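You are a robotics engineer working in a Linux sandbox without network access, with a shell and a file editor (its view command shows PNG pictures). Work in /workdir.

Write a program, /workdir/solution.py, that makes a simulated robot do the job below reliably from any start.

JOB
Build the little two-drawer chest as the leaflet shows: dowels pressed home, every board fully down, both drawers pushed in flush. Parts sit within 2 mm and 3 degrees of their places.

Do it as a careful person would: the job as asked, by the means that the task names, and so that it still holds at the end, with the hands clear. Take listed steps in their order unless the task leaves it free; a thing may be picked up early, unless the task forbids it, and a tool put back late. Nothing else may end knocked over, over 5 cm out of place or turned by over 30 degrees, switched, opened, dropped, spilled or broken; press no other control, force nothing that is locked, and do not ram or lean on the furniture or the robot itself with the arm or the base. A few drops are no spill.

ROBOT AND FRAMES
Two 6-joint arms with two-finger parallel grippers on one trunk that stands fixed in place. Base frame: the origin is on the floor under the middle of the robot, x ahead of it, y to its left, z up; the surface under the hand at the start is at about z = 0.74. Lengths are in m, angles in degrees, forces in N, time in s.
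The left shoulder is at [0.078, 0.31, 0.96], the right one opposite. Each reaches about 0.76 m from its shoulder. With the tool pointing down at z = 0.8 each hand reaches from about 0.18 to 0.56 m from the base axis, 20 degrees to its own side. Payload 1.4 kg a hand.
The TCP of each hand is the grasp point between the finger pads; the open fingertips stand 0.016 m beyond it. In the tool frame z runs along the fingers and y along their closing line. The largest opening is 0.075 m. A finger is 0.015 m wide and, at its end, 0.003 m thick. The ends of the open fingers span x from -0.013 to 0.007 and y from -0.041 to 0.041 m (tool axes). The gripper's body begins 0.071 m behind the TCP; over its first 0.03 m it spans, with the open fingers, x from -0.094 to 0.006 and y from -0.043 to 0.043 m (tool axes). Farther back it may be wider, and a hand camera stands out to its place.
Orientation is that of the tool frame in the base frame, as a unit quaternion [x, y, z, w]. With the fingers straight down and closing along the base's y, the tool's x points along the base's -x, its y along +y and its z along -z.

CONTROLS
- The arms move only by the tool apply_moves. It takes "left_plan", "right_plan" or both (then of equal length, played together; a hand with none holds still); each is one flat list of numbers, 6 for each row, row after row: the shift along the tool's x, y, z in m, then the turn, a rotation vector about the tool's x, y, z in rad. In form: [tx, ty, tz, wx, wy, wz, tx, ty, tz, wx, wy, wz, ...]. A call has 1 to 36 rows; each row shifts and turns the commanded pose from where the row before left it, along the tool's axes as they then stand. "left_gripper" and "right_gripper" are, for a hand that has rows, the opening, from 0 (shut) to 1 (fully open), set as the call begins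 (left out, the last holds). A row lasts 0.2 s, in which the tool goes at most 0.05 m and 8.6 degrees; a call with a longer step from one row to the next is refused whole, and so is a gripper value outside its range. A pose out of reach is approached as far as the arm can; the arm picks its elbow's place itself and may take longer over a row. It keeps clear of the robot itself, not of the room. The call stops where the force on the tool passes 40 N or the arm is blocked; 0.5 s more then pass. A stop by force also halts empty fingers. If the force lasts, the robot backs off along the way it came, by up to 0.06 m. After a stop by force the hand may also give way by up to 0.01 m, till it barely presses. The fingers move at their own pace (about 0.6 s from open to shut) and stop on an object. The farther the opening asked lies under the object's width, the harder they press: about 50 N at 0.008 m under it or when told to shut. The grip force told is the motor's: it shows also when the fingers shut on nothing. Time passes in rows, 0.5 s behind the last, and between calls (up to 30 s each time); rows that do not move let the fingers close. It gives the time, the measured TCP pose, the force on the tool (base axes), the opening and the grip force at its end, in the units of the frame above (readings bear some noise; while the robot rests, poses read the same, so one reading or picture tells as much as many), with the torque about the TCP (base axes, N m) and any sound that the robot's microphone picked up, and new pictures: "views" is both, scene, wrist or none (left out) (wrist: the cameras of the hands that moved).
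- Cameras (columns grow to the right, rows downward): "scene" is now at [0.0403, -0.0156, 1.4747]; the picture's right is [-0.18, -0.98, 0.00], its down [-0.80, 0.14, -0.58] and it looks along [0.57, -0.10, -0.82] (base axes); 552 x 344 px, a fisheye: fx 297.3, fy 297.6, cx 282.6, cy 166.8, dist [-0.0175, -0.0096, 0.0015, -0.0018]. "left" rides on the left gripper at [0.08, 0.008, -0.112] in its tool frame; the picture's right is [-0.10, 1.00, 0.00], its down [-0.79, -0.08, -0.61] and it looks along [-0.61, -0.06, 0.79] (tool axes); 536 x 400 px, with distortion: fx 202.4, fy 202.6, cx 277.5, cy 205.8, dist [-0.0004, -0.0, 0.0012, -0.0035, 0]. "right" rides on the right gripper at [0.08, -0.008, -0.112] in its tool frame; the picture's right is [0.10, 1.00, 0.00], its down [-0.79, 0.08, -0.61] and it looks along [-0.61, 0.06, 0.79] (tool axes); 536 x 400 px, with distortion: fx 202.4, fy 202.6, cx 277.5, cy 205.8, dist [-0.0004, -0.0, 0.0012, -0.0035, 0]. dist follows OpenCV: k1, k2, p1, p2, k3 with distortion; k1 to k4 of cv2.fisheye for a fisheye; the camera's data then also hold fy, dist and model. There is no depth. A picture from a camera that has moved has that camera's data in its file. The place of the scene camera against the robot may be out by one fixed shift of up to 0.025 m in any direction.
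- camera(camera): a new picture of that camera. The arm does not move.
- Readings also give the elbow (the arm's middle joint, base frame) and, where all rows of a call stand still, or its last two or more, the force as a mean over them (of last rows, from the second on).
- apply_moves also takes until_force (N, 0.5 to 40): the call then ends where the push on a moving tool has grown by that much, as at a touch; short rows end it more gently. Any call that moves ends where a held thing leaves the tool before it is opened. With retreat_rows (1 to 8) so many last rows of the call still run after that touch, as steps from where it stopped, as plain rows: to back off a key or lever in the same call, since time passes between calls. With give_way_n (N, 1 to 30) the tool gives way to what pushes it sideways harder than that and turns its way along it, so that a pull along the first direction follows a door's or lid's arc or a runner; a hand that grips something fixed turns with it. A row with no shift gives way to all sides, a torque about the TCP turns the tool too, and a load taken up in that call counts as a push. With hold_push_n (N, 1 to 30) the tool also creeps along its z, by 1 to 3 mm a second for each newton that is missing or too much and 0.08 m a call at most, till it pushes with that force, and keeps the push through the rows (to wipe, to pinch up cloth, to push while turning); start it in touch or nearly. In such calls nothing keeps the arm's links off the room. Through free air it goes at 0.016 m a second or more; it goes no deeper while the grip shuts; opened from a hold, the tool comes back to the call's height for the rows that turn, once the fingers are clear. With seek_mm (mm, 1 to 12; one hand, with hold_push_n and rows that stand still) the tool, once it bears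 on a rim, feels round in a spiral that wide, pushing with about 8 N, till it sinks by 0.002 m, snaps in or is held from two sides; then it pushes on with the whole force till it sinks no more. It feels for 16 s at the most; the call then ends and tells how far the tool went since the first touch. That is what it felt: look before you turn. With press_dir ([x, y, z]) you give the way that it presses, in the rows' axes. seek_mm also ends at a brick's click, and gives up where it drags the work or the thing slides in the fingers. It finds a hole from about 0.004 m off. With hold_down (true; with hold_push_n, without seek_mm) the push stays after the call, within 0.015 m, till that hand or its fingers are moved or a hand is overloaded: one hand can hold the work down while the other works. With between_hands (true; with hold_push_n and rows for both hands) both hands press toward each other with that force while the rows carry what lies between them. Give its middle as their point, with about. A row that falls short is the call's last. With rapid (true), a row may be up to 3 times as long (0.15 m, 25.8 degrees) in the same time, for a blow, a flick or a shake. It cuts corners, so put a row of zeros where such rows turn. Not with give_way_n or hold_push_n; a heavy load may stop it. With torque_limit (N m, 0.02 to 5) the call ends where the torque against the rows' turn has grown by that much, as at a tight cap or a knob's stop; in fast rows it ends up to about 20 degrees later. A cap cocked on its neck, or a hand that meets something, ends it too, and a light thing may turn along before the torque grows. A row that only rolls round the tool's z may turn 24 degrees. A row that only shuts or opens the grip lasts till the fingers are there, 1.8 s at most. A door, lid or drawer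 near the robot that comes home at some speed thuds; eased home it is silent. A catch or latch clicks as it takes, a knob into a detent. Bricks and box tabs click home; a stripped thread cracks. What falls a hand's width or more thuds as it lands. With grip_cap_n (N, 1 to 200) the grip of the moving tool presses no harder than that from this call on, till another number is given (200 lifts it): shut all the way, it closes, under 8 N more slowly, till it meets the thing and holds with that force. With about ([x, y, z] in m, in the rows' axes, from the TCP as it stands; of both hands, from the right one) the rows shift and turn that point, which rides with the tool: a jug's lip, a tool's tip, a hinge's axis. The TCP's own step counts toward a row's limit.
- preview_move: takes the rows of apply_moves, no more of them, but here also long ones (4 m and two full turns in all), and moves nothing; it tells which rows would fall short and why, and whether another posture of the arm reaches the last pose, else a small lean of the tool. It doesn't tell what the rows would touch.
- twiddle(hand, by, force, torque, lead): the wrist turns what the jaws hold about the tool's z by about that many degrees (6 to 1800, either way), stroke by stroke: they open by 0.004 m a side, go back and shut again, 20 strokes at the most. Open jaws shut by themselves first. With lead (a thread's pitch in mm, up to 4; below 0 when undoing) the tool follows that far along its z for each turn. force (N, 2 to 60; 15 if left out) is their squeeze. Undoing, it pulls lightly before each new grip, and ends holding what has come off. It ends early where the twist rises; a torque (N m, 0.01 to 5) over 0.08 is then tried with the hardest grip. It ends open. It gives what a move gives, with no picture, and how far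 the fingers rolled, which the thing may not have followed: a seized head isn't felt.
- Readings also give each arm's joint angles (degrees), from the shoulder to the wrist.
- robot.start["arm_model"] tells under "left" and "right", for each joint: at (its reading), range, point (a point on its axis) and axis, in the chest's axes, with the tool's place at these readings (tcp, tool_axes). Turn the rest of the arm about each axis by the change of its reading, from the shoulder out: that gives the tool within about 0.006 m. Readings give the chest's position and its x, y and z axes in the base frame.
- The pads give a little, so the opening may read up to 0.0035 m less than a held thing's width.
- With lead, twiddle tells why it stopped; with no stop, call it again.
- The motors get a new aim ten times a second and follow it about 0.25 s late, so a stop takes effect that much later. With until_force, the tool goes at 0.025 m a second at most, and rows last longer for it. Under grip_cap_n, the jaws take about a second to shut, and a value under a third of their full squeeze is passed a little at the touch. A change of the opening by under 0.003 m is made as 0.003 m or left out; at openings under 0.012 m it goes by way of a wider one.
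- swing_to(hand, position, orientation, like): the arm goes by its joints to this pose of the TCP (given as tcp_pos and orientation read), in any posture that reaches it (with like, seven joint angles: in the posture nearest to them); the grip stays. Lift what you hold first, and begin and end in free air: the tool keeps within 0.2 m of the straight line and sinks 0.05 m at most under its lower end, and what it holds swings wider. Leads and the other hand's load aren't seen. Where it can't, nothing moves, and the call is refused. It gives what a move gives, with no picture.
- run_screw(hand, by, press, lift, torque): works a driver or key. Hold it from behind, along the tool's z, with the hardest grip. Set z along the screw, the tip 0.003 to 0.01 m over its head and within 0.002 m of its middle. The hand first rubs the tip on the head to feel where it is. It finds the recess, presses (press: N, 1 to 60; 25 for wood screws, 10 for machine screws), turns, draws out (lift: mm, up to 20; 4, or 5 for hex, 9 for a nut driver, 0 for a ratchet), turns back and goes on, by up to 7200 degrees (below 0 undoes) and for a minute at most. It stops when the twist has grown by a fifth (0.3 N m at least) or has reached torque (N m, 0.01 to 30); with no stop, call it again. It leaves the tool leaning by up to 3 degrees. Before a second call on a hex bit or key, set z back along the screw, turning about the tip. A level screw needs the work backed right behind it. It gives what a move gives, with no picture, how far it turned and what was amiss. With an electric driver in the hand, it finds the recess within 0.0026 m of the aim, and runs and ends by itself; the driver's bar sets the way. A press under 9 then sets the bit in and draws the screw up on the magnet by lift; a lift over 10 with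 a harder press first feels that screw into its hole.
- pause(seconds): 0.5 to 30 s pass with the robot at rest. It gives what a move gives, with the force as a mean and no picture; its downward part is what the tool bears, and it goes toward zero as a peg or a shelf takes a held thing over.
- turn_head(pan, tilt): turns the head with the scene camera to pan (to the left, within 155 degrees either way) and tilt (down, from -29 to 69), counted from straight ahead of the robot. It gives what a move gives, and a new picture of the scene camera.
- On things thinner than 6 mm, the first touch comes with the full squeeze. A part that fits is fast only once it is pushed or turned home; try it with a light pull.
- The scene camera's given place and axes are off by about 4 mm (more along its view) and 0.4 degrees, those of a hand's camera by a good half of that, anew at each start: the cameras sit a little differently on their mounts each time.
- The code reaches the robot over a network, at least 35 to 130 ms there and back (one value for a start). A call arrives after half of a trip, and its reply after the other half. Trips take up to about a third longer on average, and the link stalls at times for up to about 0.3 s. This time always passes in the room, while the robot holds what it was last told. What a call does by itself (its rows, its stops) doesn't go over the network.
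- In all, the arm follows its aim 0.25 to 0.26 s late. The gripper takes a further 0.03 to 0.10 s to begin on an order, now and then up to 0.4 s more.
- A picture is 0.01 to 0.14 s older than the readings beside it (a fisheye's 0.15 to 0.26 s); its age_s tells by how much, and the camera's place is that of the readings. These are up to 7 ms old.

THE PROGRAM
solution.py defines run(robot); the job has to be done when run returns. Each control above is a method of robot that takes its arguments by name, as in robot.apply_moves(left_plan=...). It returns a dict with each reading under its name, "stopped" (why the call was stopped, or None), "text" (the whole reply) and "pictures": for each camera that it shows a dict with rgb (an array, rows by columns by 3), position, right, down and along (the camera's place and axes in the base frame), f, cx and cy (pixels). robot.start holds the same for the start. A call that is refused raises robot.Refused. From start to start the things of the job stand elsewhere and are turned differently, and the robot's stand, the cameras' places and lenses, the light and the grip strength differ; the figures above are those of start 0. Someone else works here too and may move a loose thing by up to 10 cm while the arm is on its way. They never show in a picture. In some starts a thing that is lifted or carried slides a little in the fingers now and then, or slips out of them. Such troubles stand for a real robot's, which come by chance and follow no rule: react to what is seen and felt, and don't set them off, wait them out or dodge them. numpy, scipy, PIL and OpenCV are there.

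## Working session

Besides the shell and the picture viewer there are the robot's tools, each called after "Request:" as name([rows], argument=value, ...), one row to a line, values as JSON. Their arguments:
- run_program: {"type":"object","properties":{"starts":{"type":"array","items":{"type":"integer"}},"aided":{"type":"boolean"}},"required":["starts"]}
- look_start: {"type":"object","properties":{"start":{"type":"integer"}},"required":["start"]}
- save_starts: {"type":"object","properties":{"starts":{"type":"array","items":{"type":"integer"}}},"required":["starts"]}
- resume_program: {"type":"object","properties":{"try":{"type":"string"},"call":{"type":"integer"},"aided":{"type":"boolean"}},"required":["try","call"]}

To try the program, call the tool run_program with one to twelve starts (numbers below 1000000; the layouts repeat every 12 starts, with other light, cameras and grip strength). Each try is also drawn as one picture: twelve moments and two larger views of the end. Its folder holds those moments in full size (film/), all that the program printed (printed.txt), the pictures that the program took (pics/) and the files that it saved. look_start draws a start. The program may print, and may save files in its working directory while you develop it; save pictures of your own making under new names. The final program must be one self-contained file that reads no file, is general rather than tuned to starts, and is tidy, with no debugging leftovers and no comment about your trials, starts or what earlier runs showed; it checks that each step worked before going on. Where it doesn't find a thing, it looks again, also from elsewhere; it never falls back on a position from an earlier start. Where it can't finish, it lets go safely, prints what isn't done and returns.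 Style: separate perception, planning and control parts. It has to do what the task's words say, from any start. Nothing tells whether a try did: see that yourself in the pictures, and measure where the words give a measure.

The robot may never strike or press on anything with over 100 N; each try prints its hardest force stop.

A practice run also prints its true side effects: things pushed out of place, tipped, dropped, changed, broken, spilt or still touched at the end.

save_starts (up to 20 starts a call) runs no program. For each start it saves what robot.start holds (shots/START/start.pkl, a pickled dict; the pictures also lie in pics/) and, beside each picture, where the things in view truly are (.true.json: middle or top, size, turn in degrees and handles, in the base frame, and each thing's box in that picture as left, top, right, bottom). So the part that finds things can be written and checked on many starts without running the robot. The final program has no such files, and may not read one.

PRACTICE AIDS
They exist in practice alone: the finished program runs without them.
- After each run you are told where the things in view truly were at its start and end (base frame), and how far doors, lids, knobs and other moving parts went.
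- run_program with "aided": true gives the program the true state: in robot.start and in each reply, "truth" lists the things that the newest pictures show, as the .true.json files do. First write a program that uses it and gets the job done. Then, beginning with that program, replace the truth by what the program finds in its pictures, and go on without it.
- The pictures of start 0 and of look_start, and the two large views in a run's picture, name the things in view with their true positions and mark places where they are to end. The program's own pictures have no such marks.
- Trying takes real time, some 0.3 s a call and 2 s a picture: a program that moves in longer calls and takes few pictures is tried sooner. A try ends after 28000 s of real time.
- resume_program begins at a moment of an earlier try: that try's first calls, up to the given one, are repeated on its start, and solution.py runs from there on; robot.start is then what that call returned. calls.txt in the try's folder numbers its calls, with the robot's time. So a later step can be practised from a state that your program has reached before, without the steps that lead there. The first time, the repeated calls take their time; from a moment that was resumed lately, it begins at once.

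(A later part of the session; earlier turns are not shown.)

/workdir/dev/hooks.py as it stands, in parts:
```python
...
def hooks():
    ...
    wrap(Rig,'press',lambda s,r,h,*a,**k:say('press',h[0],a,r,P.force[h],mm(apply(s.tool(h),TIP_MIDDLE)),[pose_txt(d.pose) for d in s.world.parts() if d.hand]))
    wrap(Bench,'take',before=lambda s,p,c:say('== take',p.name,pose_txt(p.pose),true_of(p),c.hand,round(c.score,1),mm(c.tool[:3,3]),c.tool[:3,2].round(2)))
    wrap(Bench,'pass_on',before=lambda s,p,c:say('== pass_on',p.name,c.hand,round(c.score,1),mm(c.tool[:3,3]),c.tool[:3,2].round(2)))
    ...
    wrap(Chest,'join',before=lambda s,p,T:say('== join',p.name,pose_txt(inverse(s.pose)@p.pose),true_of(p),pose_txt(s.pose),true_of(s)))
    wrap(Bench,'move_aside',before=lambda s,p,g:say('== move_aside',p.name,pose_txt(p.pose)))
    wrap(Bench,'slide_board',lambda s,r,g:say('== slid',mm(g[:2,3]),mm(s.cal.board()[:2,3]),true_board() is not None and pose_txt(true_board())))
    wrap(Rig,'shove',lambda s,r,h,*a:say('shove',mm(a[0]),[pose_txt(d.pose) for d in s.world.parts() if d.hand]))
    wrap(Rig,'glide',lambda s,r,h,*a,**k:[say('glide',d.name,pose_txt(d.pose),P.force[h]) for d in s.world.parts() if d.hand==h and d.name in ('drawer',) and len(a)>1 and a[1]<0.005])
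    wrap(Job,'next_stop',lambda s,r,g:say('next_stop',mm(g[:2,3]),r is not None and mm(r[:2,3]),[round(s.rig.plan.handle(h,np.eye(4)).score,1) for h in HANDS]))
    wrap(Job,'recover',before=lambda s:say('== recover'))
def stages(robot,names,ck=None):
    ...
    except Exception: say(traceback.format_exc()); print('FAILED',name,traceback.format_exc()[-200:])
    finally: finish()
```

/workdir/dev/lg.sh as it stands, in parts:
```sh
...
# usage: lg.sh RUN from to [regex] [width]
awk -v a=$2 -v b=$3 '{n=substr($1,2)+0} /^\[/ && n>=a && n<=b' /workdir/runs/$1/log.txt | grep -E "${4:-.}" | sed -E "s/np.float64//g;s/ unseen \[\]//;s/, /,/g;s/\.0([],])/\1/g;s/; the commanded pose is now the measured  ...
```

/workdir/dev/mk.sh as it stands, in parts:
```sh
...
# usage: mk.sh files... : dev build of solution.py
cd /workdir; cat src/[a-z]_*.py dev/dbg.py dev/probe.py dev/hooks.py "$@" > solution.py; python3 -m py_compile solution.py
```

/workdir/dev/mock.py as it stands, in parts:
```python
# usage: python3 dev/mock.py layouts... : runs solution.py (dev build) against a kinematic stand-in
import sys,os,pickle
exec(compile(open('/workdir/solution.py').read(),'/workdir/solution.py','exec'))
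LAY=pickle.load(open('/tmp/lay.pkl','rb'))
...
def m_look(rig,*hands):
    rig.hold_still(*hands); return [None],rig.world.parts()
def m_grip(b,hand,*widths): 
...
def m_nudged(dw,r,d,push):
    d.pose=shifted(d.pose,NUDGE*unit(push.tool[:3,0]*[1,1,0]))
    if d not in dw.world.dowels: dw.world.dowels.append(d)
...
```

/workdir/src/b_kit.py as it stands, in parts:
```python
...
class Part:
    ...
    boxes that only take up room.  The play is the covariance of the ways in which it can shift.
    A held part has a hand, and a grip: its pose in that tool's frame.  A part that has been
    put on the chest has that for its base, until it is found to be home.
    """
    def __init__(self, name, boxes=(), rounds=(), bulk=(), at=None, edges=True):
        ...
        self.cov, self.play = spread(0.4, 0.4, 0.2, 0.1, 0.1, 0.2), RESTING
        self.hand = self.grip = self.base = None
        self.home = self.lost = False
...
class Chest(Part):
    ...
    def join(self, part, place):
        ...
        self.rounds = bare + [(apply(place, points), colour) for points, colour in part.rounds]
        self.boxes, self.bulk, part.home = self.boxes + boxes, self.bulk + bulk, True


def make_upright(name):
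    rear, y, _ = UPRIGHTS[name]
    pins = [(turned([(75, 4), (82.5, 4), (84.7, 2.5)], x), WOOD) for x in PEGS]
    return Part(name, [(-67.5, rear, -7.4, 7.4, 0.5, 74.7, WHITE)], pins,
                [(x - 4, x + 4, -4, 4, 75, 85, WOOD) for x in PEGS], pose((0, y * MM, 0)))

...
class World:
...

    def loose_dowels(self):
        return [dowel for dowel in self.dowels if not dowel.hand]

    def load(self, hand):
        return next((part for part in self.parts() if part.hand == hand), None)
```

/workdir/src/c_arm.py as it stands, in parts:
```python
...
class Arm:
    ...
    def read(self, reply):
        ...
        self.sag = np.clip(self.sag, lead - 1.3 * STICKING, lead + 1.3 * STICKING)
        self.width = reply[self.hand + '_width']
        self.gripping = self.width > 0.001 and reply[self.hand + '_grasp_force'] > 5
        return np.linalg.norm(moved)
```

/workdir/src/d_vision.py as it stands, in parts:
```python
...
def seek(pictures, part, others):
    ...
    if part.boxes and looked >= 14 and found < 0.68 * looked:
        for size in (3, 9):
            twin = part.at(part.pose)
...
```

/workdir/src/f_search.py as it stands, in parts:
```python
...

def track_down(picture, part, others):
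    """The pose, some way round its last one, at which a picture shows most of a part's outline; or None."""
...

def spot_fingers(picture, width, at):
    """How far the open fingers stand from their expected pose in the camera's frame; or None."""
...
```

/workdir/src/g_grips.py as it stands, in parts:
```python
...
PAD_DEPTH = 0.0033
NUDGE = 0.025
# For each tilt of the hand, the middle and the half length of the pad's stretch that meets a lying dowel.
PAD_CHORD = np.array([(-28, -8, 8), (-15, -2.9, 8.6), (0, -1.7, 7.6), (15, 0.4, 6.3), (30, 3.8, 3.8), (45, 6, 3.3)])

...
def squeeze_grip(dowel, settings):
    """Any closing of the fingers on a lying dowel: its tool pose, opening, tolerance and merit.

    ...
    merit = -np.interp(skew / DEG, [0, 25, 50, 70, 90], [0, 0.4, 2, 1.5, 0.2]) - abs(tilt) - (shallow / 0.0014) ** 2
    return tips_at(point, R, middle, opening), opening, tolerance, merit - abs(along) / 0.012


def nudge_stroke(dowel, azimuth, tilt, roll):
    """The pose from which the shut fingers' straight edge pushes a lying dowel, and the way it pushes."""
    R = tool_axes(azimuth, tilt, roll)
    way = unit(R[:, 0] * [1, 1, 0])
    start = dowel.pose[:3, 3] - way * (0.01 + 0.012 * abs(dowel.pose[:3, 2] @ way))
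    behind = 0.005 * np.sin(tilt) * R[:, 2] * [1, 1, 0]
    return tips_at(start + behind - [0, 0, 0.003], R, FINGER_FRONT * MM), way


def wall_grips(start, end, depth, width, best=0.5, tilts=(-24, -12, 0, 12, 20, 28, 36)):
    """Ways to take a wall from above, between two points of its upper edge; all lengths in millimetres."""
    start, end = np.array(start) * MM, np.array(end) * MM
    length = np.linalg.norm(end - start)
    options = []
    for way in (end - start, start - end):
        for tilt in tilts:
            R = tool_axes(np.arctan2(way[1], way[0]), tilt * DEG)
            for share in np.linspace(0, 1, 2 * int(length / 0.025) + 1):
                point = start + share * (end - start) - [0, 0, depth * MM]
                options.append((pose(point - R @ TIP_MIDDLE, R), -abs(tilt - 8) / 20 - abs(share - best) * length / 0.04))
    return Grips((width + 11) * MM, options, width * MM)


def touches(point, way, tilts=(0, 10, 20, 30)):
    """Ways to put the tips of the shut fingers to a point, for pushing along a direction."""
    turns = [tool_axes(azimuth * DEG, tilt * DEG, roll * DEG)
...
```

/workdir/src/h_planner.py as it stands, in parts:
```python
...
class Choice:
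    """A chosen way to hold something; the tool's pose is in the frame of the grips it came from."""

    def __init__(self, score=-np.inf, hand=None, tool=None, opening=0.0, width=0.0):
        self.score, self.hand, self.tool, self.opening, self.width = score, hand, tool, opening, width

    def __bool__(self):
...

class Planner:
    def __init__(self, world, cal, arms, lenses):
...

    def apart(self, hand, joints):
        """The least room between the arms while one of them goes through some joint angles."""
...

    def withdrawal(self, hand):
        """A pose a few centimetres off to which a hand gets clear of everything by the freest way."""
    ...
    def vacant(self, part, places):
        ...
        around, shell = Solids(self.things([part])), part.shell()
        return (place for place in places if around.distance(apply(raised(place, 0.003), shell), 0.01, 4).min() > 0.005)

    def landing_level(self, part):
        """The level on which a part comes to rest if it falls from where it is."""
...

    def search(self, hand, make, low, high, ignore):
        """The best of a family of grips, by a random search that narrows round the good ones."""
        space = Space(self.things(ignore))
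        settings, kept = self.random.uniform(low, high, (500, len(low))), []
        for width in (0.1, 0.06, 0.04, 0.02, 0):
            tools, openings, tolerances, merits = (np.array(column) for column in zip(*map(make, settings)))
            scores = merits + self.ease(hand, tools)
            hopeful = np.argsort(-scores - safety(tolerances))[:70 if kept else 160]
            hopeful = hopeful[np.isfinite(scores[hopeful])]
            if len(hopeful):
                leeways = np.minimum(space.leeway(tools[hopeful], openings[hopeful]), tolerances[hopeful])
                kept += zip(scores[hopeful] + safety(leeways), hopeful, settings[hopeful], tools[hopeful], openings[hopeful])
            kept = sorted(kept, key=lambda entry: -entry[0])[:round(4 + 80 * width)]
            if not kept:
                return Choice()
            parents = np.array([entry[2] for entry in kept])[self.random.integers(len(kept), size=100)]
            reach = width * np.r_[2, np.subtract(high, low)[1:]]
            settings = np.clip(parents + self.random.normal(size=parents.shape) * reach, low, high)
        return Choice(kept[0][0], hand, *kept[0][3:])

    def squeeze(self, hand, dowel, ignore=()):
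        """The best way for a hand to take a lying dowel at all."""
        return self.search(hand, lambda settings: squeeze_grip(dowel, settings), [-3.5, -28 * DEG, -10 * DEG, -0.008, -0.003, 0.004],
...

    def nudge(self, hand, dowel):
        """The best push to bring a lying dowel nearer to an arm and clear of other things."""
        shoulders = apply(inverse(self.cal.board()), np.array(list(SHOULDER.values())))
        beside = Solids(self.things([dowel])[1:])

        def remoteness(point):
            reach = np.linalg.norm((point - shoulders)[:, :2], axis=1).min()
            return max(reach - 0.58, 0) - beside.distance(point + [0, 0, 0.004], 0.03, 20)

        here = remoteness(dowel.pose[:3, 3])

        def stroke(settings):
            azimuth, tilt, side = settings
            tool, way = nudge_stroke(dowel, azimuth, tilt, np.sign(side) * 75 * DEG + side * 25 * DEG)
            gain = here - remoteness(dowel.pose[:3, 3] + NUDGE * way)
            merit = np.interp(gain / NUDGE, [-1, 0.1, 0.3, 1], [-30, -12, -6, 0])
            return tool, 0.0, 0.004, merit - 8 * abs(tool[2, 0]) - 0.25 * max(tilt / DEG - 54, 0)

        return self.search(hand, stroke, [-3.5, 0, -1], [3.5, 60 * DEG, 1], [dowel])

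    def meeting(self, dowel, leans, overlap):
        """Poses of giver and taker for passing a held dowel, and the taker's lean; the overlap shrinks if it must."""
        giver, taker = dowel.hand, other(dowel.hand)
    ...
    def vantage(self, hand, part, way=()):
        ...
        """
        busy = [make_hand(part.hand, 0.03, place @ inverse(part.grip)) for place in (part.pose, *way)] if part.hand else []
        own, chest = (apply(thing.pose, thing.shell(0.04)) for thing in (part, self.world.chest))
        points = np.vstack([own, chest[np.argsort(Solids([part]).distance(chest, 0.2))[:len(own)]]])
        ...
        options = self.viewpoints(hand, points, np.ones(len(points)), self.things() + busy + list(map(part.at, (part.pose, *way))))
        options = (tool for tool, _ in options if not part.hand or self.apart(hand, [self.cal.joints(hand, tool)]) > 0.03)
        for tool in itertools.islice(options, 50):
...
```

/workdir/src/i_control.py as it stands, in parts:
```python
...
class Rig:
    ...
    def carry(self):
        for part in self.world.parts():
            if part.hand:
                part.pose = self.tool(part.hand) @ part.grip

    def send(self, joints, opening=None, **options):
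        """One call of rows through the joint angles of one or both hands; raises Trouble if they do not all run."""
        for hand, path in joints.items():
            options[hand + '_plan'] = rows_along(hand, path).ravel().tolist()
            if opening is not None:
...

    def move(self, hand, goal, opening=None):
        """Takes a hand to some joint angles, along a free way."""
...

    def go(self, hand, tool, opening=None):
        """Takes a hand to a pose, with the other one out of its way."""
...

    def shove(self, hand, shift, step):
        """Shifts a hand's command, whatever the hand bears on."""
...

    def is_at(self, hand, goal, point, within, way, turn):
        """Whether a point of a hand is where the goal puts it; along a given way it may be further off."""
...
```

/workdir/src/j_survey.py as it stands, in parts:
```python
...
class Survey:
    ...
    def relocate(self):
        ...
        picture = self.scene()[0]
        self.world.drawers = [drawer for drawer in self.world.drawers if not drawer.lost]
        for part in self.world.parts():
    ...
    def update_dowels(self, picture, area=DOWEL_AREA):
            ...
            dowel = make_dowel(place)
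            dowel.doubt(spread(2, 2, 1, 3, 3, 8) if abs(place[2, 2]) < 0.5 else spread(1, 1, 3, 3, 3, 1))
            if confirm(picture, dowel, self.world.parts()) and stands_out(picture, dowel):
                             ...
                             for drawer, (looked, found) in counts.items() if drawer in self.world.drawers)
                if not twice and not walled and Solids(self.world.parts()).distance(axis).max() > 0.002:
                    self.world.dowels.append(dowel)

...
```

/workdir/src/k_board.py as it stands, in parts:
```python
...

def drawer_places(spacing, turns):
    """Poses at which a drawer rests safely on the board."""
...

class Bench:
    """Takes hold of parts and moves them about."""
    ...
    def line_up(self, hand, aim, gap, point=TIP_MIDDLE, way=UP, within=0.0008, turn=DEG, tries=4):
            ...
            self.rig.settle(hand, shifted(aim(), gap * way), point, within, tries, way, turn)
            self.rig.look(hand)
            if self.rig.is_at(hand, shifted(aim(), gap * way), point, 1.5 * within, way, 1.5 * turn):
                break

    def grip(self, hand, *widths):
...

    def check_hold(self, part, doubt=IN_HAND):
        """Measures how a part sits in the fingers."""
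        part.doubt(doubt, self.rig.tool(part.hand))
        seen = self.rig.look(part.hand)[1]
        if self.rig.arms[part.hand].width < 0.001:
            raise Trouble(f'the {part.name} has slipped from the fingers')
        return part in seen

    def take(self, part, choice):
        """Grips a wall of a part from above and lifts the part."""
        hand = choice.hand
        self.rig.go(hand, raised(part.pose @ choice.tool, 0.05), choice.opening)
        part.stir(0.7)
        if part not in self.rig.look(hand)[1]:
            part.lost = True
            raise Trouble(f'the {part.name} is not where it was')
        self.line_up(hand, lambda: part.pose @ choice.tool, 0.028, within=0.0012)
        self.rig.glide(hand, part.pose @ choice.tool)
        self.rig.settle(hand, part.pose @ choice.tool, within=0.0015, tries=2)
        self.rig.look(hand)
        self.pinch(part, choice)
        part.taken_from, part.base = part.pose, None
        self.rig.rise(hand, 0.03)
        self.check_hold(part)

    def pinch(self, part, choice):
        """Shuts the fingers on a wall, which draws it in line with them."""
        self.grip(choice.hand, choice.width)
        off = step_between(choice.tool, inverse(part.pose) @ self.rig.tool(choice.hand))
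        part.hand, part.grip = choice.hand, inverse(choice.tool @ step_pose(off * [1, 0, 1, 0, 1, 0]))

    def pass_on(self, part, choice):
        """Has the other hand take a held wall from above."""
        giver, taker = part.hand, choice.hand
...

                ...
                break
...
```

```bash
cd /workdir; cp -r src /tmp/src_027; cat > /tmp/e1.py <<'EOF'
exec(open('/workdir/dev/ed.py').read()); Z='src/z_job.py'
# kit
sub(B,"""    A held part has a hand, and a grip: its pose in that tool's frame.  A part that has been
    put on the chest has that for its base, until it is found to be home.""",
"""    A held part has a hand, and a grip: its pose in that tool's frame; if it is only to be set
    down elsewhere, that place is its errand.  A part that has been put on the chest has that
    for its base, until it is found to be home.""")
sub(B,"self.hand = self.grip = self.base = None","self.hand = self.grip = self.errand = self.base = None")
sub(B,"""    def load(self, hand):""","""    def lost(self):
        return [part for part in self.parts() if part.lost and not part.hand]

    def load(self, hand):""")
sub(B,"""part.home = self.boxes + boxes, self.bulk + bulk, True
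""","""part.home = self.boxes + boxes, self.bulk + bulk, True

    def pegs(self):
        \"\"\"The dowels, pins and knobs alone.\"\"\"
        twin = self.at(self.pose)
        twin.boxes = []
        return twin
""")
# arm
sub(C,"""        self.width = reply[self.hand + '_width']
""","""        self.width, self.force = reply[self.hand + '_width'], reply[self.hand + '_wrist_force']
""")
# vision
sub(D,"for size in (3, 9):","for size in (3,) if part.base else (3, 9):")
cut(F,"def track_down(","def spot_fingers",'''def track_down(picture, part, others, places, doubt):
    """The pose, near one of some places, at which a picture shows most of a part's outline; or None."""
    best = 10, None
    for place in places:
        twin = part.at(place)
        twin.doubt(doubt)
        if confirm(picture, twin, others):
            looked, found = picture.counts[twin]
            best = max(best, (2 * found - looked, twin.pose), key=lambda option: option[0])
    return best[1]


''')
# grips
cut(G,"def nudge_stroke(","def wall_grips",'''def nudge_stroke(dowel, azimuth, tilt, roll):
    """The poses between which the straight edge of the shut fingers pushes a lying dowel."""
    R = tool_axes(azimuth, tilt, roll)
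    way = unit(R[:, 0] * [1, 1, 0])
    start = dowel.pose[:3, 3] - way * (0.01 + 0.012 * abs(dowel.pose[:3, 2] @ way))
    behind = 0.005 * np.sin(tilt) * R[:, 2] * [1, 1, 0]
    tool = tips_at(start + behind - [0, 0, 0.003], R, FINGER_FRONT * MM)
    return np.array([tool, shifted(tool, (NUDGE + 0.006) * way)])


def rake_stroke(dowel, azimuth, tilt, side):
    """The poses between which the shut fingers, laid flat over a lying dowel, drag it back.

    A dowel that lies across the stroke rolls toward the tips, so the stroke ends before it gets there.
    """
    R, outward = tool_axes(azimuth, tilt, side * 90 * DEG), rot_z(azimuth)[:, 0]
    skew = np.arccos(abs(dowel.pose[:3, 2] @ outward))
    crest = dowel.pose[:3, 3] + 0.0036 * UP + outward * (0.0016 + np.cos(skew) * min(0.013, 0.007 / np.sin(skew + 1e-6)))
    overhang = 0.0058 / np.cos(tilt + FINGER_TAPER)
    flat = [-0.002, -np.sign(R[2, 1]) * (FINGER[0, 2] * MM + FINGER_TAPER * overhang), TIP - overhang]
    tool = pose(crest - R @ flat, R)
    return np.array([tool, shifted(tool, -outward * (1.9 * (overhang - 0.004) + 0.014 * np.cos(skew) ** 4))])


''')
sub(G,"NUDGE = 0.025\n","NUDGE = 0.025\nFINGER_TAPER = 11.3 * DEG\n")
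sub(G,"its tool pose, opening, tolerance and merit.","its tool poses, opening, tolerance and merit.")
sub(G,"return tips_at(point, R, middle, opening), opening,","return [tips_at(point, R, middle, opening)], opening,")
# planner
sub(H,'''    """A chosen way to hold something; the tool's pose is in the frame of the grips it came from."""

    def __init__(self, score=-np.inf, hand=None, tool=None, opening=0.0, width=0.0):
        self.score, self.hand, self.tool, self.opening, self.width = score, hand, tool, opening, width
''','''    """A chosen way to hold something, or a stroke with its end; the tool's pose is in the frame of the grips it came from."""

    def __init__(self, score=-np.inf, hand=None, tool=None, opening=0.0, width=0.0, end=None):
        self.score, self.hand, self.tool, self.opening, self.width, self.end = score, hand, tool, opening, width, end
''')
cut(H,"    def apart(self","    def withdrawal",'''    def apart(self, hand, joints, beside=None):
        """The least room between the arms while one goes through some joint angles, and the other stays or goes through its own."""
        others = [skeleton(q, other(hand)) for q in ([self.arms[other(hand)].q] if beside is None else beside)]
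        return min(elbow_room(one, another) for one in (skeleton(q, hand) for q in joints) for another in others)

''')
sub(H,"around.distance(apply(raised(place, 0.003), shell), 0.01, 4).min() > 0.005)","around.distance(apply(raised(place, 0.003), shell), 0.01, 4).min() > 0.008)")
sub(H,'''    def landing_level(self''','''    def asides(self, part, point):
        """Places, the nearest first, where a drawer or the loose top is out of the way of a point, and grips for taking it there."""
        if part is self.world.top:
            grips, places = TOP_GRIPS, [pose((x, y, 0.025)) for x in (-0.13, -0.115, -0.1, -0.085) for y in np.arange(-0.05, 0.051, 0.01)]
        else:
            grips, places = DRAWER_GRIPS, drawer_places(0.012, heading(part.pose) + np.array([0, -20, 20, -45, 45]) * DEG)
        steps = np.array([step_between(part.pose, place) for place in places]) * [1, 1, 0, 0, 0, 0.06]
        gaps = Solids([part]).distance(apply(part.pose @ inverse(np.array(places)), point), 0.07)
        tried = [part.pose]
        for place in self.vacant(part, [places[i] for i in np.argsort(np.linalg.norm(steps, axis=1) - 3 * gaps)]):
            if len(tried) <= 12 and min(np.linalg.norm((place - known)[:2, 3]) for known in tried) > 0.019:
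                tried.append(place)
                choice = self.either(grips, [part.pose, place], [part])
                if choice.score > -5:
                    yield place, choice

    def landing_level(self''')
cut(H,"    def search(self, hand","    def squeeze(self",'''    def search(self, hand, make, low, high, ignore):
        """The best of a family of grips or strokes, by a random search that narrows round the good ones."""
        space = Space(self.things(ignore))
        settings, kept = self.random.uniform(low, high, (500, len(low))), []
        for width in (0.1, 0.06, 0.04, 0.02, 0):
            tools, openings, tolerances, merits = (np.array(column) for column in zip(*map(make, settings)))
            scores = merits + self.ease(hand, tools).min(axis=1)
            hopeful = np.argsort(-scores - safety(tolerances))[:70 if kept else 160]
            hopeful = hopeful[np.isfinite(scores[hopeful])]
            if len(hopeful):
                leeways = np.minimum(space.leeway(tools[hopeful], openings[hopeful, None]).min(axis=1), tolerances[hopeful])
                kept += zip(scores[hopeful] + safety(leeways), settings[hopeful], tools[hopeful], openings[hopeful])
            kept = sorted(kept, key=lambda entry: -entry[0])[:round(4 + 80 * width)]
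            if not kept:
                return Choice()
            parents = np.array([entry[1] for entry in kept])[self.random.integers(len(kept), size=100)]
            reach = width * np.minimum(np.subtract(high, low), 2)
            settings = np.clip(parents + self.random.normal(size=parents.shape) * reach, low, high)
        score, _, tools, opening = kept[0]
        return Choice(score, hand, tools[0], opening, end=tools[-1])

''')
cut(H,"    def nudge(self, hand","    def meeting(self",'''    def nudge(self, hand, dowel):
        """The best stroke to rake a lying dowel nearer, if it is far off, or else to push it clear of other things."""
        middle, beside = dowel.pose[:3, 3], Solids(self.things([dowel])[1:])
        outward = {arm: (middle - apply(inverse(self.cal.board()), SHOULDER[arm]))[:2] for arm in HANDS}

        def rake(settings):
            swing, tilt, side = settings
            tools = rake_stroke(dowel, np.arctan2(*outward[hand][::-1]) + swing, tilt, np.copysign(1, side))
            return tools, 0.0, 0.004, -abs(swing) / (15 * DEG) - abs(tilt / DEG - 54) / 6

        def push(settings):
            azimuth, tilt, side = settings
            tools = nudge_stroke(dowel, azimuth, tilt, np.sign(side) * 75 * DEG + side * 25 * DEG)
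            places = middle + 0.004 * UP + np.outer([0, NUDGE], unit((tools[1] - tools[0])[:3, 3]))
            gain = np.diff(beside.distance(places, 0.03, 20))[0]
            return tools, 0.0, 0.004, np.interp(gain / NUDGE, [-1, 0.1, 0.3, 1], [-30, -12, -6, 0]) - 8 * abs(tools[0, 2, 0])

        if min(map(np.linalg.norm, outward.values())) > 0.64:
            return self.search(hand, rake, [-25 * DEG, 40 * DEG, -1], [25 * DEG, 59 * DEG, 1], [dowel])
        return self.search(hand, push, [-3.5, 0, -1], [3.5, 54 * DEG, 1], [dowel])

''')
sub(H,'''        busy = [make_hand(part.hand, 0.03, place @ inverse(part.grip)) for place in (part.pose, *way)] if part.hand else []
''','''        tools = [place @ inverse(part.grip) for place in (part.pose, *way)] if part.hand else []
        tools += [raised(tool, 0.045) for tool in tools[-1:]]
        busy = [make_hand(part.hand, 0.03, tool) for tool in tools]
        joints = [q for q in (self.cal.joints(part.hand, tool) for tool in tools) if np.all(np.isfinite(q))]
''')
sub(H,"if not part.hand or self.apart(hand, [self.cal.joints(hand, tool)]) > 0.03)","if not joints or self.apart(hand, [self.cal.joints(hand, tool)], joints) > 0.03)")
s=open('/workdir/'+K).read(); i=s.index('def drawer_places'); j=s.index('class Bench'); dp=s[i:j]; sub(K,dp,'')
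sub(H,"class Planner:",dp+"class Planner:")
# control
cut(I,"    def move(self, hand","    def go(self",'''    def move(self, hand, goal, opening=None, wary=False):
        """Takes a hand to some joint angles along a free way, and tells if it got there; if wary, it stops short of a tight spot."""
        arm, load = self.arms[hand], self.world.load(hand)
        if not np.all(np.isfinite(goal)):
            raise Trouble(f'the {hand} hand does not reach')
        self.onlooker = None if hand == self.onlooker else self.onlooker
        self.regain_command(hand)
        opening = None if load else opening
        path, clear = self.plan.route(hand, goal, max(arm.width, opening or 0))
        stop = np.flatnonzero(clear[:np.flatnonzero(clear < 0.011).max(initial=0)] > 0.015).max(initial=0)
        short = wary and stop > 6
        if short:
            path, clear = path[:stop + 1], clear[:stop + 1]
        steps = np.clip(1.2 * np.minimum(clear[1:], clear[:-1]), 0.008, 0.03 if load else 0.04)
        fade = np.clip(np.linspace(4, -4, len(path)), 0, 1)[:, None]
        last = np.clip((path[-1] - path[max(-4, -len(path))]) / STICKING, -1, 1)
        path = path + fade * (arm.command - arm.q) + fade[::-1] * 0.8 * STICKING * last
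        arm.sag = np.zeros(6)
        self.follow({hand: path[1:]}, steps, opening)
        return not short

    def travel(self, hand, tool, opening=None):
        """Takes a hand to a pose, with a look before any tight spot."""
        if not self.move(hand, self.cal.joints(hand, tool), opening, wary=True):
            self.look(hand)
            self.move(hand, self.cal.joints(hand, tool), opening)

''')
cut(I,"    def shove(self","    def is_at(self","")
sub(I,"            load.hand = None\n","            load.hand = load.errand = None\n")
# survey
sub(J,'''        for part in self.world.parts():
            if part.lost:
                place = track_down(picture, part, [rest for rest in self.world.parts() if rest is not part])
                if place is None:
                    raise Trouble(f'the {part.name} is nowhere to be seen')
                part.pose, part.lost = place, False
                part.doubt(spread(3, 3, 3, 1, 1, 2))
''','''        for part in self.world.lost():
            places = [shifted(part.pose, (x, y, 0)) for x, y in itertools.product(np.arange(-0.1, 0.11, 0.025), repeat=2)]
            place = track_down(picture, part, self.world.besides(part), places, spread(10, 10, 3, 0.5, 0.5, 10))
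            if place is None:
                raise Trouble(f'the {part.name} is nowhere to be seen')
            part.pose, part.lost = place, False
            part.doubt(spread(3, 3, 3, 1, 1, 2))
''')
sub(B,"    def loose_dowels(self):","    def besides(self, part):\n        return [rest for rest in self.parts() if rest is not part]\n\n    def loose_dowels(self):")
sub(J,"self.world.drawers = [drawer for drawer in self.world.drawers if not drawer.lost]","self.world.drawers = [drawer for drawer in self.world.drawers if drawer not in self.world.lost()]")
sub(J,"dowel.doubt(spread(2, 2, 1, 3, 3, 8) if abs(place[2, 2]) < 0.5 else spread(1, 1, 3, 3, 3, 1))","dowel.doubt(spread(1, 1, 3, 3, 3, 1) if stands(dowel) else spread(2, 2, 0.4, 2, 2, 8))")
sub(J,'''                if not twice and not walled and Solids(self.world.parts()).distance(axis).max() > 0.002:
''','''                fitted = Solids([self.world.chest.pegs()]).distance(axis + np.linspace(0, 0.03, 7)[:, None, None] * unit(eye - axis)).min() < 0.005
                if not (twice or walled or fitted) and Solids(self.world.parts()).distance(axis).max() > 0.002:
''')
# bench
sub(K,'''            self.rig.look(hand)
            if self.rig.is_at(''','''            self.rig.look(hand)
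            if self.world.chest.lost:
                raise Trouble('the chest is not where it was')
            if self.rig.is_at(''')
cut(K,"    def check_hold(self","    def pinch(self",'''    def check_hold(self, part, doubt=IN_HAND):
        """Measures how a part sits in the fingers, even if it has swung round between them."""
        part.doubt(doubt, self.rig.tool(part.hand))
        pictures, seen = self.rig.look(part.hand)
        if self.rig.arms[part.hand].width < 0.001:
            raise Trouble(f'the {part.name} has slipped from the fingers')
        if part.lost:
            tool = self.rig.tool(part.hand)
            swung = [tool @ pose(R=rot_y(angle * DEG)) @ part.grip for angle in range(-60, 61, 8)]
            place = track_down(pictures[0], part, self.world.besides(part), swung, spread(4, 4, 4, 3, 3, 3))
            part.grip, part.lost = part.grip if place is None else inverse(tool) @ place, False
            self.rig.carry()
        return part in seen

    def take(self, part, choice, errand=None):
        """Grips a wall of a part from above and lifts the part clear."""
        hand = choice.hand
        self.rig.go(hand, raised(part.pose @ choice.tool, 0.05), choice.opening)
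        part.stir(0.7)
        if part not in self.rig.look(hand)[1]:
            part.lost = True
            raise Trouble(f'the {part.name} is not where it was')
        self.line_up(hand, lambda: part.pose @ choice.tool, 0.028, within=0.0012)
        self.rig.glide(hand, part.pose @ choice.tool)
        self.rig.settle(hand, part.pose @ choice.tool, within=0.0015, tries=2)
        self.rig.look(hand)
        self.pinch(part, choice)
        part.taken_from, part.errand, part.base = part.pose, errand, None
        self.lift(part)
        self.check_hold(part)

    def lift(self, part):
        """Raises a held part until it is out of whatever guides it."""
        for _ in range(3):
            self.rig.rise(part.hand, 0.03)
            if Solids(self.plan.things()).distance(apply(part.pose, part.shell())).min() > 0.002:
                break

''')
sub(K,'''    def fetch(self''','''    def deliver(self, part):
        """Sets a part down at the end of its errand; should that fail, its errand is to go back."""
        place, part.errand = part.errand, part.taken_from
        self.set_down(part, place)

    def fetch(self''')
sub(K,'''            self.take(part, choice)
            if stage is None:
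                return
            self.set_down(part, stage)
''','''            self.take(part, choice, stage)
            if stage is None:
                return
            self.deliver(part)
''')
cut(K,"    def move_aside(self","    def push_down(self","")
cut(K,"        try:\n            for stride in range(10):","        finally:",'''        forces = {hand: 6 * way + 4 * UP for hand in HANDS}
        try:
            for _ in range(20):
                left_over = max((apply(moved, first[hand][:3, 3]) - self.rig.tool(hand)[:3, 3]) @ way for hand in HANDS)
                if left_over < 0.005:
                    break
                ends = {hand: shifted(moved @ first[hand], -max(left_over - 0.02, 0) * way) for hand in HANDS}
                self.rig.follow({hand: self.rig.course(hand, raised(end, (self.rig.tool(hand) - end)[2, 3]), forces[hand])
                                 for hand, end in ends.items()}, 0.006)
                # Pushing along the table also drives the soft arms up or down; they are kept lifting a little.
                forces = {hand: 0.7 * np.clip(self.rig.arms[hand].force[2] + 3, -15, 15) * UP for hand in HANDS}
''')
# dowels
sub(L,"< 0.012 for miss in self.misses","< 0.007 for miss in self.misses")
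cut(L,"    def clear_way(self","    def approach(self",'''    def clear_way(self, worth):
        """Moves a drawer or the top aside if that makes a dowel much easier to take, and tells if it did."""
        for part in [*self.world.drawers, self.world.top]:
            if Solids([part]).distance(np.array([dowel.pose[:3, 3] for dowel in self.world.loose_dowels()] + [9 * UP]), 0.1).min() < 0.07:
                better, dowel, free, squeeze = self.choose_dowel([part])
                spare = better - max(worth + 2, -7)
                for place, choice in self.plan.asides(part, dowel.pose[:3, 3]) if spare > 0 else ():
                    here, part.pose = part.pose, place
                    loss, part.pose = free.score - self.way_to_take(free.hand, dowel, squeeze).score, here
                    if loss < min(spare, 1) + 0.5:
                        self.bench.take(part, choice, place)
                        self.bench.deliver(part)
                        return True
        return False

''')
sub(L,"dowel.cov = dowel.cov + spread(1.5, 1.5, 1.5, 3, 3, 0) * (not stands(dowel))","dowel.stir(0 if stands(dowel) else 0.6)")
sub(L,"any(part.lost for part in self.world.parts())","self.world.lost()")
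cut(L,"            stroke = unit(push.tool","    def pick(self",'''            self.bench.line_up(push.hand, lambda: push.tool, 0.012, within=0.0012)
            self.rig.glide(push.hand, raised(push.tool, -0.0015), 0.004)
            self.rig.glide(push.hand, raised(push.end, -0.0015), 0.003)
            self.world.dowels.remove(dowel)
            self.rig.rise(push.hand, 0.035)
            self.survey.find_dowels(len(self.world.loose_dowels()) + 1, (dowel.pose + push.end - push.tool)[:3, 3], 4)

''')
cut(L,"        off = apply(dowel.pose, DOWEL_END) - self.mouth(hole)","        self.drive(dowel, hole, snapped)",'''        if not snapped:
            self.rig.relax(hand)
            self.check_hold(dowel)
            off = apply(dowel.pose, DOWEL_END) - self.mouth(hole)
            if off[2] > -0.003 or np.linalg.norm(off[:2]) > 0.007:
                self.rig.rise(hand, 0.012 - off[2])
                raise Trouble('the dowel has not found its hole')
''')
# carcass
cut(M,"BACK_FEET =","class Carcass",'''BACK_FEET = np.array([[-0.1245, 0, 0], [0.1245, 0, 0]])
SEATED = spread(0.5, 0.5, 2, 0.6, 1, 0.25)
FAR_SIDE = {'left': -1, 'right': 1}
# Where each board can be pressed down, in its own frame.
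UPRIGHT_SPOTS = [(x, 0, 0.075) for x in (-0.02, 0.008)]
BACK_SPOTS = [(x, 0, 0.073) for x in (-0.07, 0.07)]
TOP_SPOTS = [(-0.006, y, 0.015) for y in (-0.11, 0, 0.11)]


def slanted(place, hand, slide=-8.5, far=(5, 4), near=(7, 17)):
    """A pose of the back at the top of the grooves; unless told otherwise, the one from which a hand feeds it in.

    In millimetres: how far it has slid toward the end that is far from the hand, and how far
    the foot of each end is behind its groove and above the sides.
    """
    side = FAR_SIDE[hand]
    (x, z), (twist, tip) = np.add(far, near) / 2, side * np.subtract(far, near) / 249
    return pose(place[:3, 3] + np.array([x, side * slide, 75 + z]) * MM, rot_z(-twist) @ rot_x(tip) @ place[:3, :3])


''')
sub(M,"self.approve(upright, place)","self.approve(upright, place, UPRIGHT_SPOTS)")
cut(M,"    def fit_back(self","    def lower(self",'''    def fit_back(self):
        """Slides the back down the grooves of the sides."""
        back = self.world.back
        if not back.hand and not back.base:
            self.take_back(back)
        if back.hand:
            self.thread(back, max(BACK_PLACES, key=lambda place: self.plan.ease(
                back.hand, self.back_way(place, back.hand) @ inverse(back.grip), 0.01).sum()))
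        self.approve(back, max(BACK_PLACES, key=lambda place: place[:3, 0] @ back.pose[:3, 0]), BACK_SPOTS, 0.07)

    def back_way(self, place, hand):
        return self.chest.pose @ np.array([raised(slanted(place, hand), -0.012), place])

    def take_back(self, back):
        """Takes up the back with the hand that is to fit it, or with the other one, which passes it on."""
        direct = best_of([self.plan.choose(hand, BACK_GRIPS, [back.pose, *self.back_way(place, hand)], [back])
                          for place in BACK_PLACES for hand in HANDS])
        first, last = self.plan.relay('left', back, BACK_GRIPS, self.back_way(BACK_PLACES[0], 'right'))
        if last and first.score / 3 + last.score - 0.5 > direct.score:
            self.bench.take(back, first)
            self.bench.pass_on(back, last)
        elif direct:
            self.bench.take(back, direct)
        else:
            raise Trouble('no hand can bring the back to its place')

''')
cut(M,"    def thread(self","    def mount(self",'''    def thread(self, back, place):
        """Feeds the held back into the grooves and lowers it; if that fails, lifts it out again."""
        hand = back.hand
        self.bench.bring(back, self.chest.pose @ raised(slanted(place, hand), 0.012))
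        self.survey.watch(back, [self.chest.pose @ place])
        try:
            self.feed_in(back, place)
            for height in (0.045, 0.025, 0.008):
                if self.lower(back, place, height, 0.004) > 0.006:
                    break
            self.rig.press(hand, 8, rows=20)
        except Trouble:
            self.rig.relax(hand)
            self.bench.lift(back)
            raise
        self.leave(back, place, 0.075)

    def feed_in(self, back, place):
        """Sweeps the back's far end along its side until it slips into the groove, then the near end over the other one."""
        hand, side = back.hand, FAR_SIDE[back.hand]
        near, far = sorted(BACK_FEET, key=lambda foot: side * apply(place, foot)[1])

        def sweep(offsets, foot, force=(0, 0, 0), step=0.003):
            self.rig.glide(hand, self.chest.pose @ slanted(place, hand, *offsets) @ inverse(back.grip), step,
                           force=self.chest.pose[:3, :3] @ force, point=apply(back.grip, foot))
            return side * apply(inverse(self.chest.pose), back.pose[:3, 3])[1]

        self.bench.hover(back, self.chest, slanted(place, hand), far, within=0.001)
        sweep((-8.5, (5, -9), (7, 4)), far)
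        sweep((-3, (5, -9), (7, 4)), far, (0, side * 0.7, 0))
        if not any(sweep((slide, (-2, -9), (7, 4)), far, (-1, 0, 0), 0.001) > -0.0022 for slide in (-2, -2, -2)):
            raise Trouble('the back has not found the first groove')
        self.rig.relax(hand)
        sweep((0.5, (0, -10), (5, 4)), near)
        sweep((1, (0, -14), (5, -1.5)), near, (0, side * 0.7, 0))
        for behind in (-3, -3, 3):
            sweep((0.5, (0, -15), (behind, -2)), near, (0.4 * behind, 0, 0), 0.001)
            sweep((0, (0, -16), (0, -5)), near)
            if apply(back.pose, near)[2] < place[2, 3] + 0.0715:
                break
        self.rig.relax(hand)
        self.lower(back, place, 0.06, 0.003)
        self.chest.stir(1)
        self.bench.check_hold(back)
        if apply(back.pose, BACK_FEET)[:, 2].max() > place[2, 3] + 0.07:
            raise Trouble('the back has not found its grooves')

    def cap(self):
        """Puts the top on the six pins."""
        top = self.world.top
        if not top.hand and not top.base:
            self.bench.fetch(top, TOP_GRIPS, [self.chest.pose @ raised(TOP_PLACE, height) for height in (0.012, 0)])
        if top.hand:
            self.mount(top, TOP_PLACE, 0.0097)
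        self.approve(top, TOP_PLACE, TOP_SPOTS)

''')
cut(M,"    def approve(self",None,'''    def approve(self, part, place, spots, guided=0.007):
        """Counts a mounted board as part of the chest once it is fully down, and presses on it where it is high.

        If that does not help, it is to be taken up again.
        """
        for attempt in range(6):
            misfit = self.misfit(part, place)
            if misfit < 0.0016:
                return self.chest.join(part, place)
            if attempt in (1, 2, 3) and misfit < guided:
                self.bench.push_down(max(apply(part.pose, spots), key=lambda spot: spot[2]), 25)
                part.pose = self.chest.pose @ place
                part.doubt(SEATED)
        part.base = None
        raise Trouble(f'the {part.name} is not fully down')
''')
# drawers
cut(N,"    def way_in(self","    def advance(self",'''    def way_in(self, bay):
        """A drawer's places, in the chest's frame, on its way over the rail in front and into a bay.

        It goes in askew, with one corner first, and steps aside until that meets the wall; then the other corner is clear.
        Each row has, in millimetres and degrees: the rear's depth and sidestep, the skew, the front's height and the dip.
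        """
        rail, side = (RAILS[1] * MM - self.chest.pose[0, 3] - CHEST_FRONT + DRAWER_REAR[0]) / MM, np.sign(bay)
        way = [(-11, -3, 5, 29, 2.5), (-0.5, -3, 5, 29, 2.5), (-0.5, 4.5, 5, 29, 2.5), (12, 2, 4.5, 29, 2.5), (30, 0, 0.5, 29, 2.5),
               (rail + 11, 0, 0, 28, 2.5), (rail + 19, 0, 0, 18.5, 0.5), (85, 0, 0, 17.5, 0)]
        return np.array([pose((CHEST_FRONT + depth * MM, bay + side * aside * MM, z * MM), rot_z(-side * skew * DEG))
                         @ pose((-DRAWER_REAR[0], 0, 0), rot_y(dip * DEG)) for depth, aside, skew, z, dip in way])

''')
sub(N,"DRAWER_REAR = (0.119, 0, 0.03)","DRAWER_REAR = (0.1165, 0, 0.03)")
cut(N,"        self.bench.hover(drawer, chest, way[0]","        self.rig.release(hand, self.rig.arms[hand].width + 0.008)",'''        self.bench.hover(drawer, chest, way[0], DRAWER_REAR, chest.pose[:3, 0], 0.001, 0.6 * DEG)
        try:
            for place in way[1:]:
                if not any(self.lead(drawer, place) < lag for lag in (0.003, 0.005)):
                    raise Trouble('the drawer has caught on its way in')
        except Trouble:
            self.rig.relax(hand)
            for place in [*way[:0:-1], way[0], shifted(way[0], (-0.015, 0, 0))]:
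                if place[0, 3] < self.depth(drawer):
                    self.lead(drawer, place)
            chest.stir(1.5)
            raise
        self.rig.relax(hand)
''')
sub(N,'''        depth = (inverse(chest.pose) @ drawer.pose)[0, 3]
        drawer.base, drawer.pose = chest, chest.pose @ pose((depth, self.bay, PLINTH_TOP * MM))
''','''        drawer.base, drawer.pose = chest, chest.pose @ pose((self.depth(drawer), self.bay, PLINTH_TOP * MM))
''')
sub(N,'''    def slide_in(self''','''    def depth(self, drawer):
        return (inverse(self.chest.pose) @ drawer.pose)[0, 3]

    def lead(self, drawer, place):
        """Moves a held drawer toward a place, and tells how far it stays behind."""
        self.rig.glide(drawer.hand, self.chest.pose @ place @ inverse(drawer.grip), 0.004, point=apply(drawer.grip, DRAWER_REAR))
        return place[0, 3] - self.depth(drawer)

    def slide_in(self''')
# job
sub(Z,'''                if any(part.lost for part in self.world.parts() if not part.hand):
                    self.survey.relocate()
                step()
''','''                if self.world.lost():
                    self.survey.relocate()
                for part in self.world.parts():
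                    if part.hand and part.errand is not None:
                        self.bench.deliver(part)
                step()
''')
sub(Z,'''        """Frees the hands, the empty ones first, and finds out what has become of their loads."""
''','''        """Frees the hands, the empty ones first, and finds out what has become of their loads."""
        if self.rig.onlooker:
            with contextlib.suppress(Trouble):
                self.rig.park(self.rig.onlooker)
''')
sub(Z,"        load.hand = None\n","        load.hand = load.errand = None\n")
# hooks
sub('dev/hooks.py',"    wrap(Bench,'move_aside',before=lambda s,p,g:say('== move_aside',p.name,pose_txt(p.pose)))\n","")
cut('dev/hooks.py',"    wrap(Rig,'shove'","    wrap(Job,'next_stop'","""    wrap(Rig,'glide',lambda s,r,h,*a,**k:[say('glide',d.name,pose_txt(inverse(s.world.chest.pose)@d.pose) if d.name=='drawer' else mm(apply(inverse(s.world.chest.pose)@d.pose,BACK_FEET)-np.array([0.057,0,0.092])),P.force[h]) for d in s.world.parts() if d.hand==h and d.name in ('drawer','back') and len(a)>1 and a[1]<0.005])
    wrap(Rig,'follow',lambda s,r,paths,*a,**k:len(paths)==2 and s.world.room and say('both',[mm(s.tool(h)[:3,3]) for h in HANDS],P.force))
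    wrap(Rig,'move',lambda s,r,h,*a,**k:r or say('wary',h[0],mm(s.tool(h)[:3,3])))
""")
sub('dev/hooks.py',"before=lambda s,p,c:say('== take'","before=lambda s,p,c,*a:say('== take'")
sub('dev/mock.py',"d.pose=shifted(d.pose,NUDGE*unit(push.tool[:3,0]*[1,1,0]))","d.pose=shifted(d.pose,0.55*(push.end-push.tool)[:3,3]); say('stroke',mm((push.end-push.tool)[:3,3]),'tilt',round(np.arccos(-push.tool[2,2])/DEG),(dw.plan.cal.joints(push.hand,push.tool)/DEG).round())")
sub('dev/mock.py',"rig.hold_still(*hands); return [None]","rig.hold_still(*hands); return [None]")
EOF
python3 /tmp/e1.py && dev/mk_all.sh
```

```text
layout 0: near 35 58; dow 700 1133; up 852 1388; fit_back 952 1562; top_on 1004 1649; drw 1173 1951; board_back 1207 2009; <lambda> 1209 2018; calls 1209 t 2017.8000000000009 cpu 85
layout 1: near 33 55; dow 680 1087; up 843 1349; fit_back 939 1519; top_on 990 1604; drw 1180 1951; board_back 1212 2005; <lambda> 1214 2014; calls 1214 t 2013.8000000000013 cpu 67
layout 2: near 41 66; FAILED dow ce
Trouble: no loose dowel can be taken
calls 568 t 893.1999999999946 cpu 20
layout 3: near 32 53; dow 611 960; up 760 1212; fit_back 855 1372; top_on 905 1457; drw 1081 1753; board_back 1118 1816; <lambda> 1120 1825; calls 1120 t 1824.7999999999963 cpu 53
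layout 4: near 43 67; dow 712 1164; up 880 1440; fit_back 972 1607; top_on 1023 1696; drw 1232 2059; board_back 1264 2115; <lambda> 1266 2124; calls 1266 t 2124.2000000000057 cpu 59
layout 5: near 32 55; dow 588 923; up 737 1169; fit_back 833 1339; top_on 886 1434; drw 1071 1753; board_back 1104 1809; <lambda> 1106 1818; calls 1106 t 1818.0000000000002 cpu 52
layout 6: near 31 53; dow 680 1071; up 862 1381; fit_back 980 1580; top_on 1034 1677; drw 1202 1966; board_back 1235 2024; <lambda> 1237 2033; calls 1237 t 2033.3999999999992 cpu 83
layout 7: near 30 51; dow 712 1145; up 867 1420; fit_back 959 1587; top_on 1012 1681; drw 1226 2049; board_back 1257 2102; <lambda> 1259 2111; calls 1259 t 2111.200000000006 cpu 66
layout 8: near 31 53; dow 627 989; up 805 1293; fit_back 918 1486; top_on 971 1582; drw 1144 1903; board_back 1178 1965; <lambda> 1180 1974; calls 1180 t 1974.0 cpu 70
layout 9: near 33 55; dow 650 1019; up 811 1290; fit_back 900 1453; top_on 947 1532; drw 1147 1896; board_back 1179 1948; <lambda> 1181 1957; calls 1181 t 1956.999999999999 cpu 65
layout 10: near 31 51; dow 590 936; up 773 1257; fit_back 880 1455; top_on 933 1548; drw 1115 1865; board_back 1151 1924; <lambda> 1153 1933; calls 1153 t 1933.0000000000027 cpu 56
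layout 11: near 34 59; dow 669 1093; up 850 1407; fit_back 963 1608; top_on 1010 1690; drw 1198 2001; board_back 1230 2056; <lambda> 1232 2065; calls 1232 t 2064.999999999999 cpu 46
```

```bash
cd /workdir; for i in 0 1 2 3 4 5 6 7 8 9 10 11; do echo "L$i wary $(grep -c wary /tmp/mock$i/log.txt) trouble $(grep -c TROUBLE /tmp/mock$i/log.txt)"; grep -E 'nudge|stroke|set_down|take back|pass_on|TROUBLE' /tmp/mock$i/log.txt | sed -E 's/, /,/g;s/\.0([],])/\1/g;s/ [0-9]+s\]/]/;s/\(None,\)//;s/known.*//' | cut -c1-120; done | head -120
```

```text
L0 wary 7 trouble 0
[242] == set_down drawer ([-133,-324,0],[0,0,0])
[371] == set_down top ([-130,10,25],[0,0,0])
[487] == nudge [322.7,-141.1,-5] None right -0.3 
[494] stroke [-18.2,-4.6,0] tilt 54 [10. 81. 47. -2. -3. 88.]
[586] == nudge [312.7,-143.6,-5] None right -0.1 
[593] stroke [-18.2,-4.7,0] tilt 54 [10. 78. 54. -6. -4. 87.]
[886] == take back ([0,322,0],[0,0,0])  left -3.2 [-35.3,0,67.3] [ 0.64  0.   -0.77]
L1 wary 12 trouble 0
[263] == set_down drawer ([-177.7,-293.2,0],[0,0,-20])
[480] == nudge [283.8,-80.7,-5] None left -0.2 
[487] stroke [-17.4,7.6,0] tilt 54 [-19.  81.  47.  -2.   3. -88.]
[487] == nudge [274.2,-76.5,-5] None left -0.0 
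[494] stroke [-17.4,7.7,0] tilt 54 [-19.  78.  54.  -6.   4. -87.]
[494] == nudge [264.6,-72.3,-5] None left -0.0 
[502] stroke [-17.4,7.6,0] tilt 54 [-19.  75.  61. -10.   4. -87.]
[502] == nudge [255,-68.1,-5] None left -0.2 
[522] stroke [-16.5,7.2,0] tilt 53 [-19.  72.  65. -10.   4. -87.]
[874] == take back ([0,322,0],[0,0,0])  left -3.0 [27.2,0,67.3] [ 0.64  0.   -0.77]
[1085] == set_down drawer ([-175,-264,0],[0,0,0])
L2 wary 3 trouble 15
[417] == nudge [278.1,-178.3,-5] None left -0.2 
[426] stroke [-16.9,8.5,0] tilt 54 [-27.  78.  54.  -6.  -1.  90.]
[426] == nudge [268.8,-173.6,-5] None left -0.2 
[433] stroke [-16.8,8.6,0] tilt 54 [-27.  75.  60. -10.  -0.  90.]
[433] == nudge [259.5,-168.9,-5] None left -0.2 
[442] stroke [-16.8,8.5,0] tilt 54 [-18.  74.  63. -10.   7. -85.]
[539] TROUBLE no loose dowel can be taken
[542] TROUBLE no loose dowel can be taken
[544] TROUBLE no loose dowel can be taken
[546] TROUBLE no loose dowel can be taken
[548] TROUBLE no loose dowel can be taken
[550] TROUBLE no loose dowel can be taken
[552] TROUBLE no loose dowel can be taken
[554] TROUBLE no loose dowel can be taken
[556] TROUBLE no loose dowel can be taken
[558] TROUBLE no loose dowel can be taken
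[560] TROUBLE no loose dowel can be taken
[562] TROUBLE no loose dowel can be taken
[564] TROUBLE no loose dowel can be taken
[566] TROUBLE no loose dowel can be taken
[568] TROUBLE no loose dowel can be taken
L3 wary 7 trouble 0
[791] == take back ([0,322,0],[0,0,0])  left -3.1 [-35.3,0,67.3] [ 0.64  0.   -0.77]
L4 wary 8 trouble 0
[476] == set_down top ([-130,30,25],[0,0,0])
[581] == nudge [285.6,-148.5,-5] None left -0.1 
[588] stroke [-18.8,7.7,0] tilt 54 [-17.  79.  53.  -5.   3. -87.]
[588] == nudge [275.3,-144.2,-5] None left -0.0 
[596] stroke [-18.8,7.6,0] tilt 54 [-25.  76.  59.  -9.  -4.  87.]
[596] == nudge [265,-140.1,-5] None left -0.0 
[605] stroke [-18.7,7.6,0] tilt 54 [-16.  73.  65. -12.   4. -87.]
[907] == take back ([0,322,0],[0,0,0])  left -2.7 [27.2,0,67.3] [ 0.64  0.   -0.77]
[1036] == set_down drawer ([-147.5,-246.4,0],[0,0,-60])
[1158] == set_down drawer ([-150,211,0],[0,0,-90])
L5 wary 12 trouble 0
[768] == take back ([0,322,0],[0,0,0])  left -3.3 [27.2,0,67.3] [ 0.64  0.   -0.77]
[996] == set_down drawer ([-117.5,-246.4,0],[0,0,-60])
L6 wary 12 trouble 0
[746] == set_down right side ([-110,-60,40],[0,0,-45])
[903] == take back ([0,322,0],[0,0,0])  left -2.5 [-90.8,0,70.7] [ 0.21  0.   -0.98]
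[914] == pass_on back right -2.6 [47.8,-0,67.3] [-0.64  0.   -0.77]
L7 wary 8 trouble 0
[354] == set_down drawer ([-133,-324,0],[0,0,-0])
[594] == set_down top ([-100,30,25],[0,0,0])
[894] == take back ([0,322,0],[0,0,0])  left -2.5 [27.2,0,67.3] [ 0.64  0.   -0.77]
[1132] == set_down drawer ([-87.5,-246.4,0],[0,0,-60])
L8 wary 13 trouble 0
[313] == set_down drawer ([-133,-324,0],[0,0,0])
[689] == set_down right side ([-110,-60,40],[0,0,-45])
[836] == take back ([0,322,0],[0,0,0])  left -2.4 [-90.8,0,70.7] [ 0.21  0.   -0.98]
[847] == pass_on back right -2.9 [47.8,-0,67.3] [-0.64  0.   -0.77]
L9 wary 16 trouble 0
[562] == set_down top ([-130,30,25],[0,0,0])
[835] == take back ([0,322,0],[0,0,0])  left -3.0 [27.2,0,67.3] [ 0.64  0.   -0.77]
[1043] == set_down drawer ([-117.5,-246.4,0],[0,0,-60])
L10 wary 9 trouble 0
[472] == set_down top ([-100,30,25],[0,0,0])
[655] == set_down right side ([-109.5,-30.2,40],[0,0,-45.2])
[799] == take back ([0,322,0],[0,0,0])  left -2.9 [-100,0,71] [ 0.  0. -1.]
[808] == pass_on back right -3.0 [60.3,-0,67.3] [-0.64  0.   -0.77]
L11 wary 10 trouble 0
[410] == set_down top ([-100,30,25],[0,0,0])
[529] == nudge [331.2,-78.5,-5] None right -0.4 
[536] stroke [-18.2,-4.6,0] tilt 54 [ 18.  84.  42.   1.   3. -88.]
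[536] == nudge [321.2,-81,-5] None right -0.2 
[546] stroke [-18.3,-4.5,0] tilt 54 [10. 80. 50. -4. -3. 88.]
[546] == nudge [311.1,-83.5,-5] None right -0.0 
[553] stroke [-18.2,-4.5,0] tilt 54 [ 19.  77.  57.  -7.   4. -87.]
[553] == nudge [301.1,-86,-5] None right -0.0 
[560] stroke [-18.2,-4.6,0] tilt 54 [ 10.  74.  62. -10.  -4.  87.]
[735] == set_down right side ([-108.4,-29.3,40],[0,0,-45.1])
[885] == take back ([0,322,0],[0,0,0])  left -2.5 [-90.8,0,70.7] [ 0.21  0.   -0.98]
[896] == pass_on back right -2.6 [47.8,-0,67.3] [-0.64  0.   -0.77]
[1105] == set_down drawer ([-90,-239,0],[0,0,-90])
```

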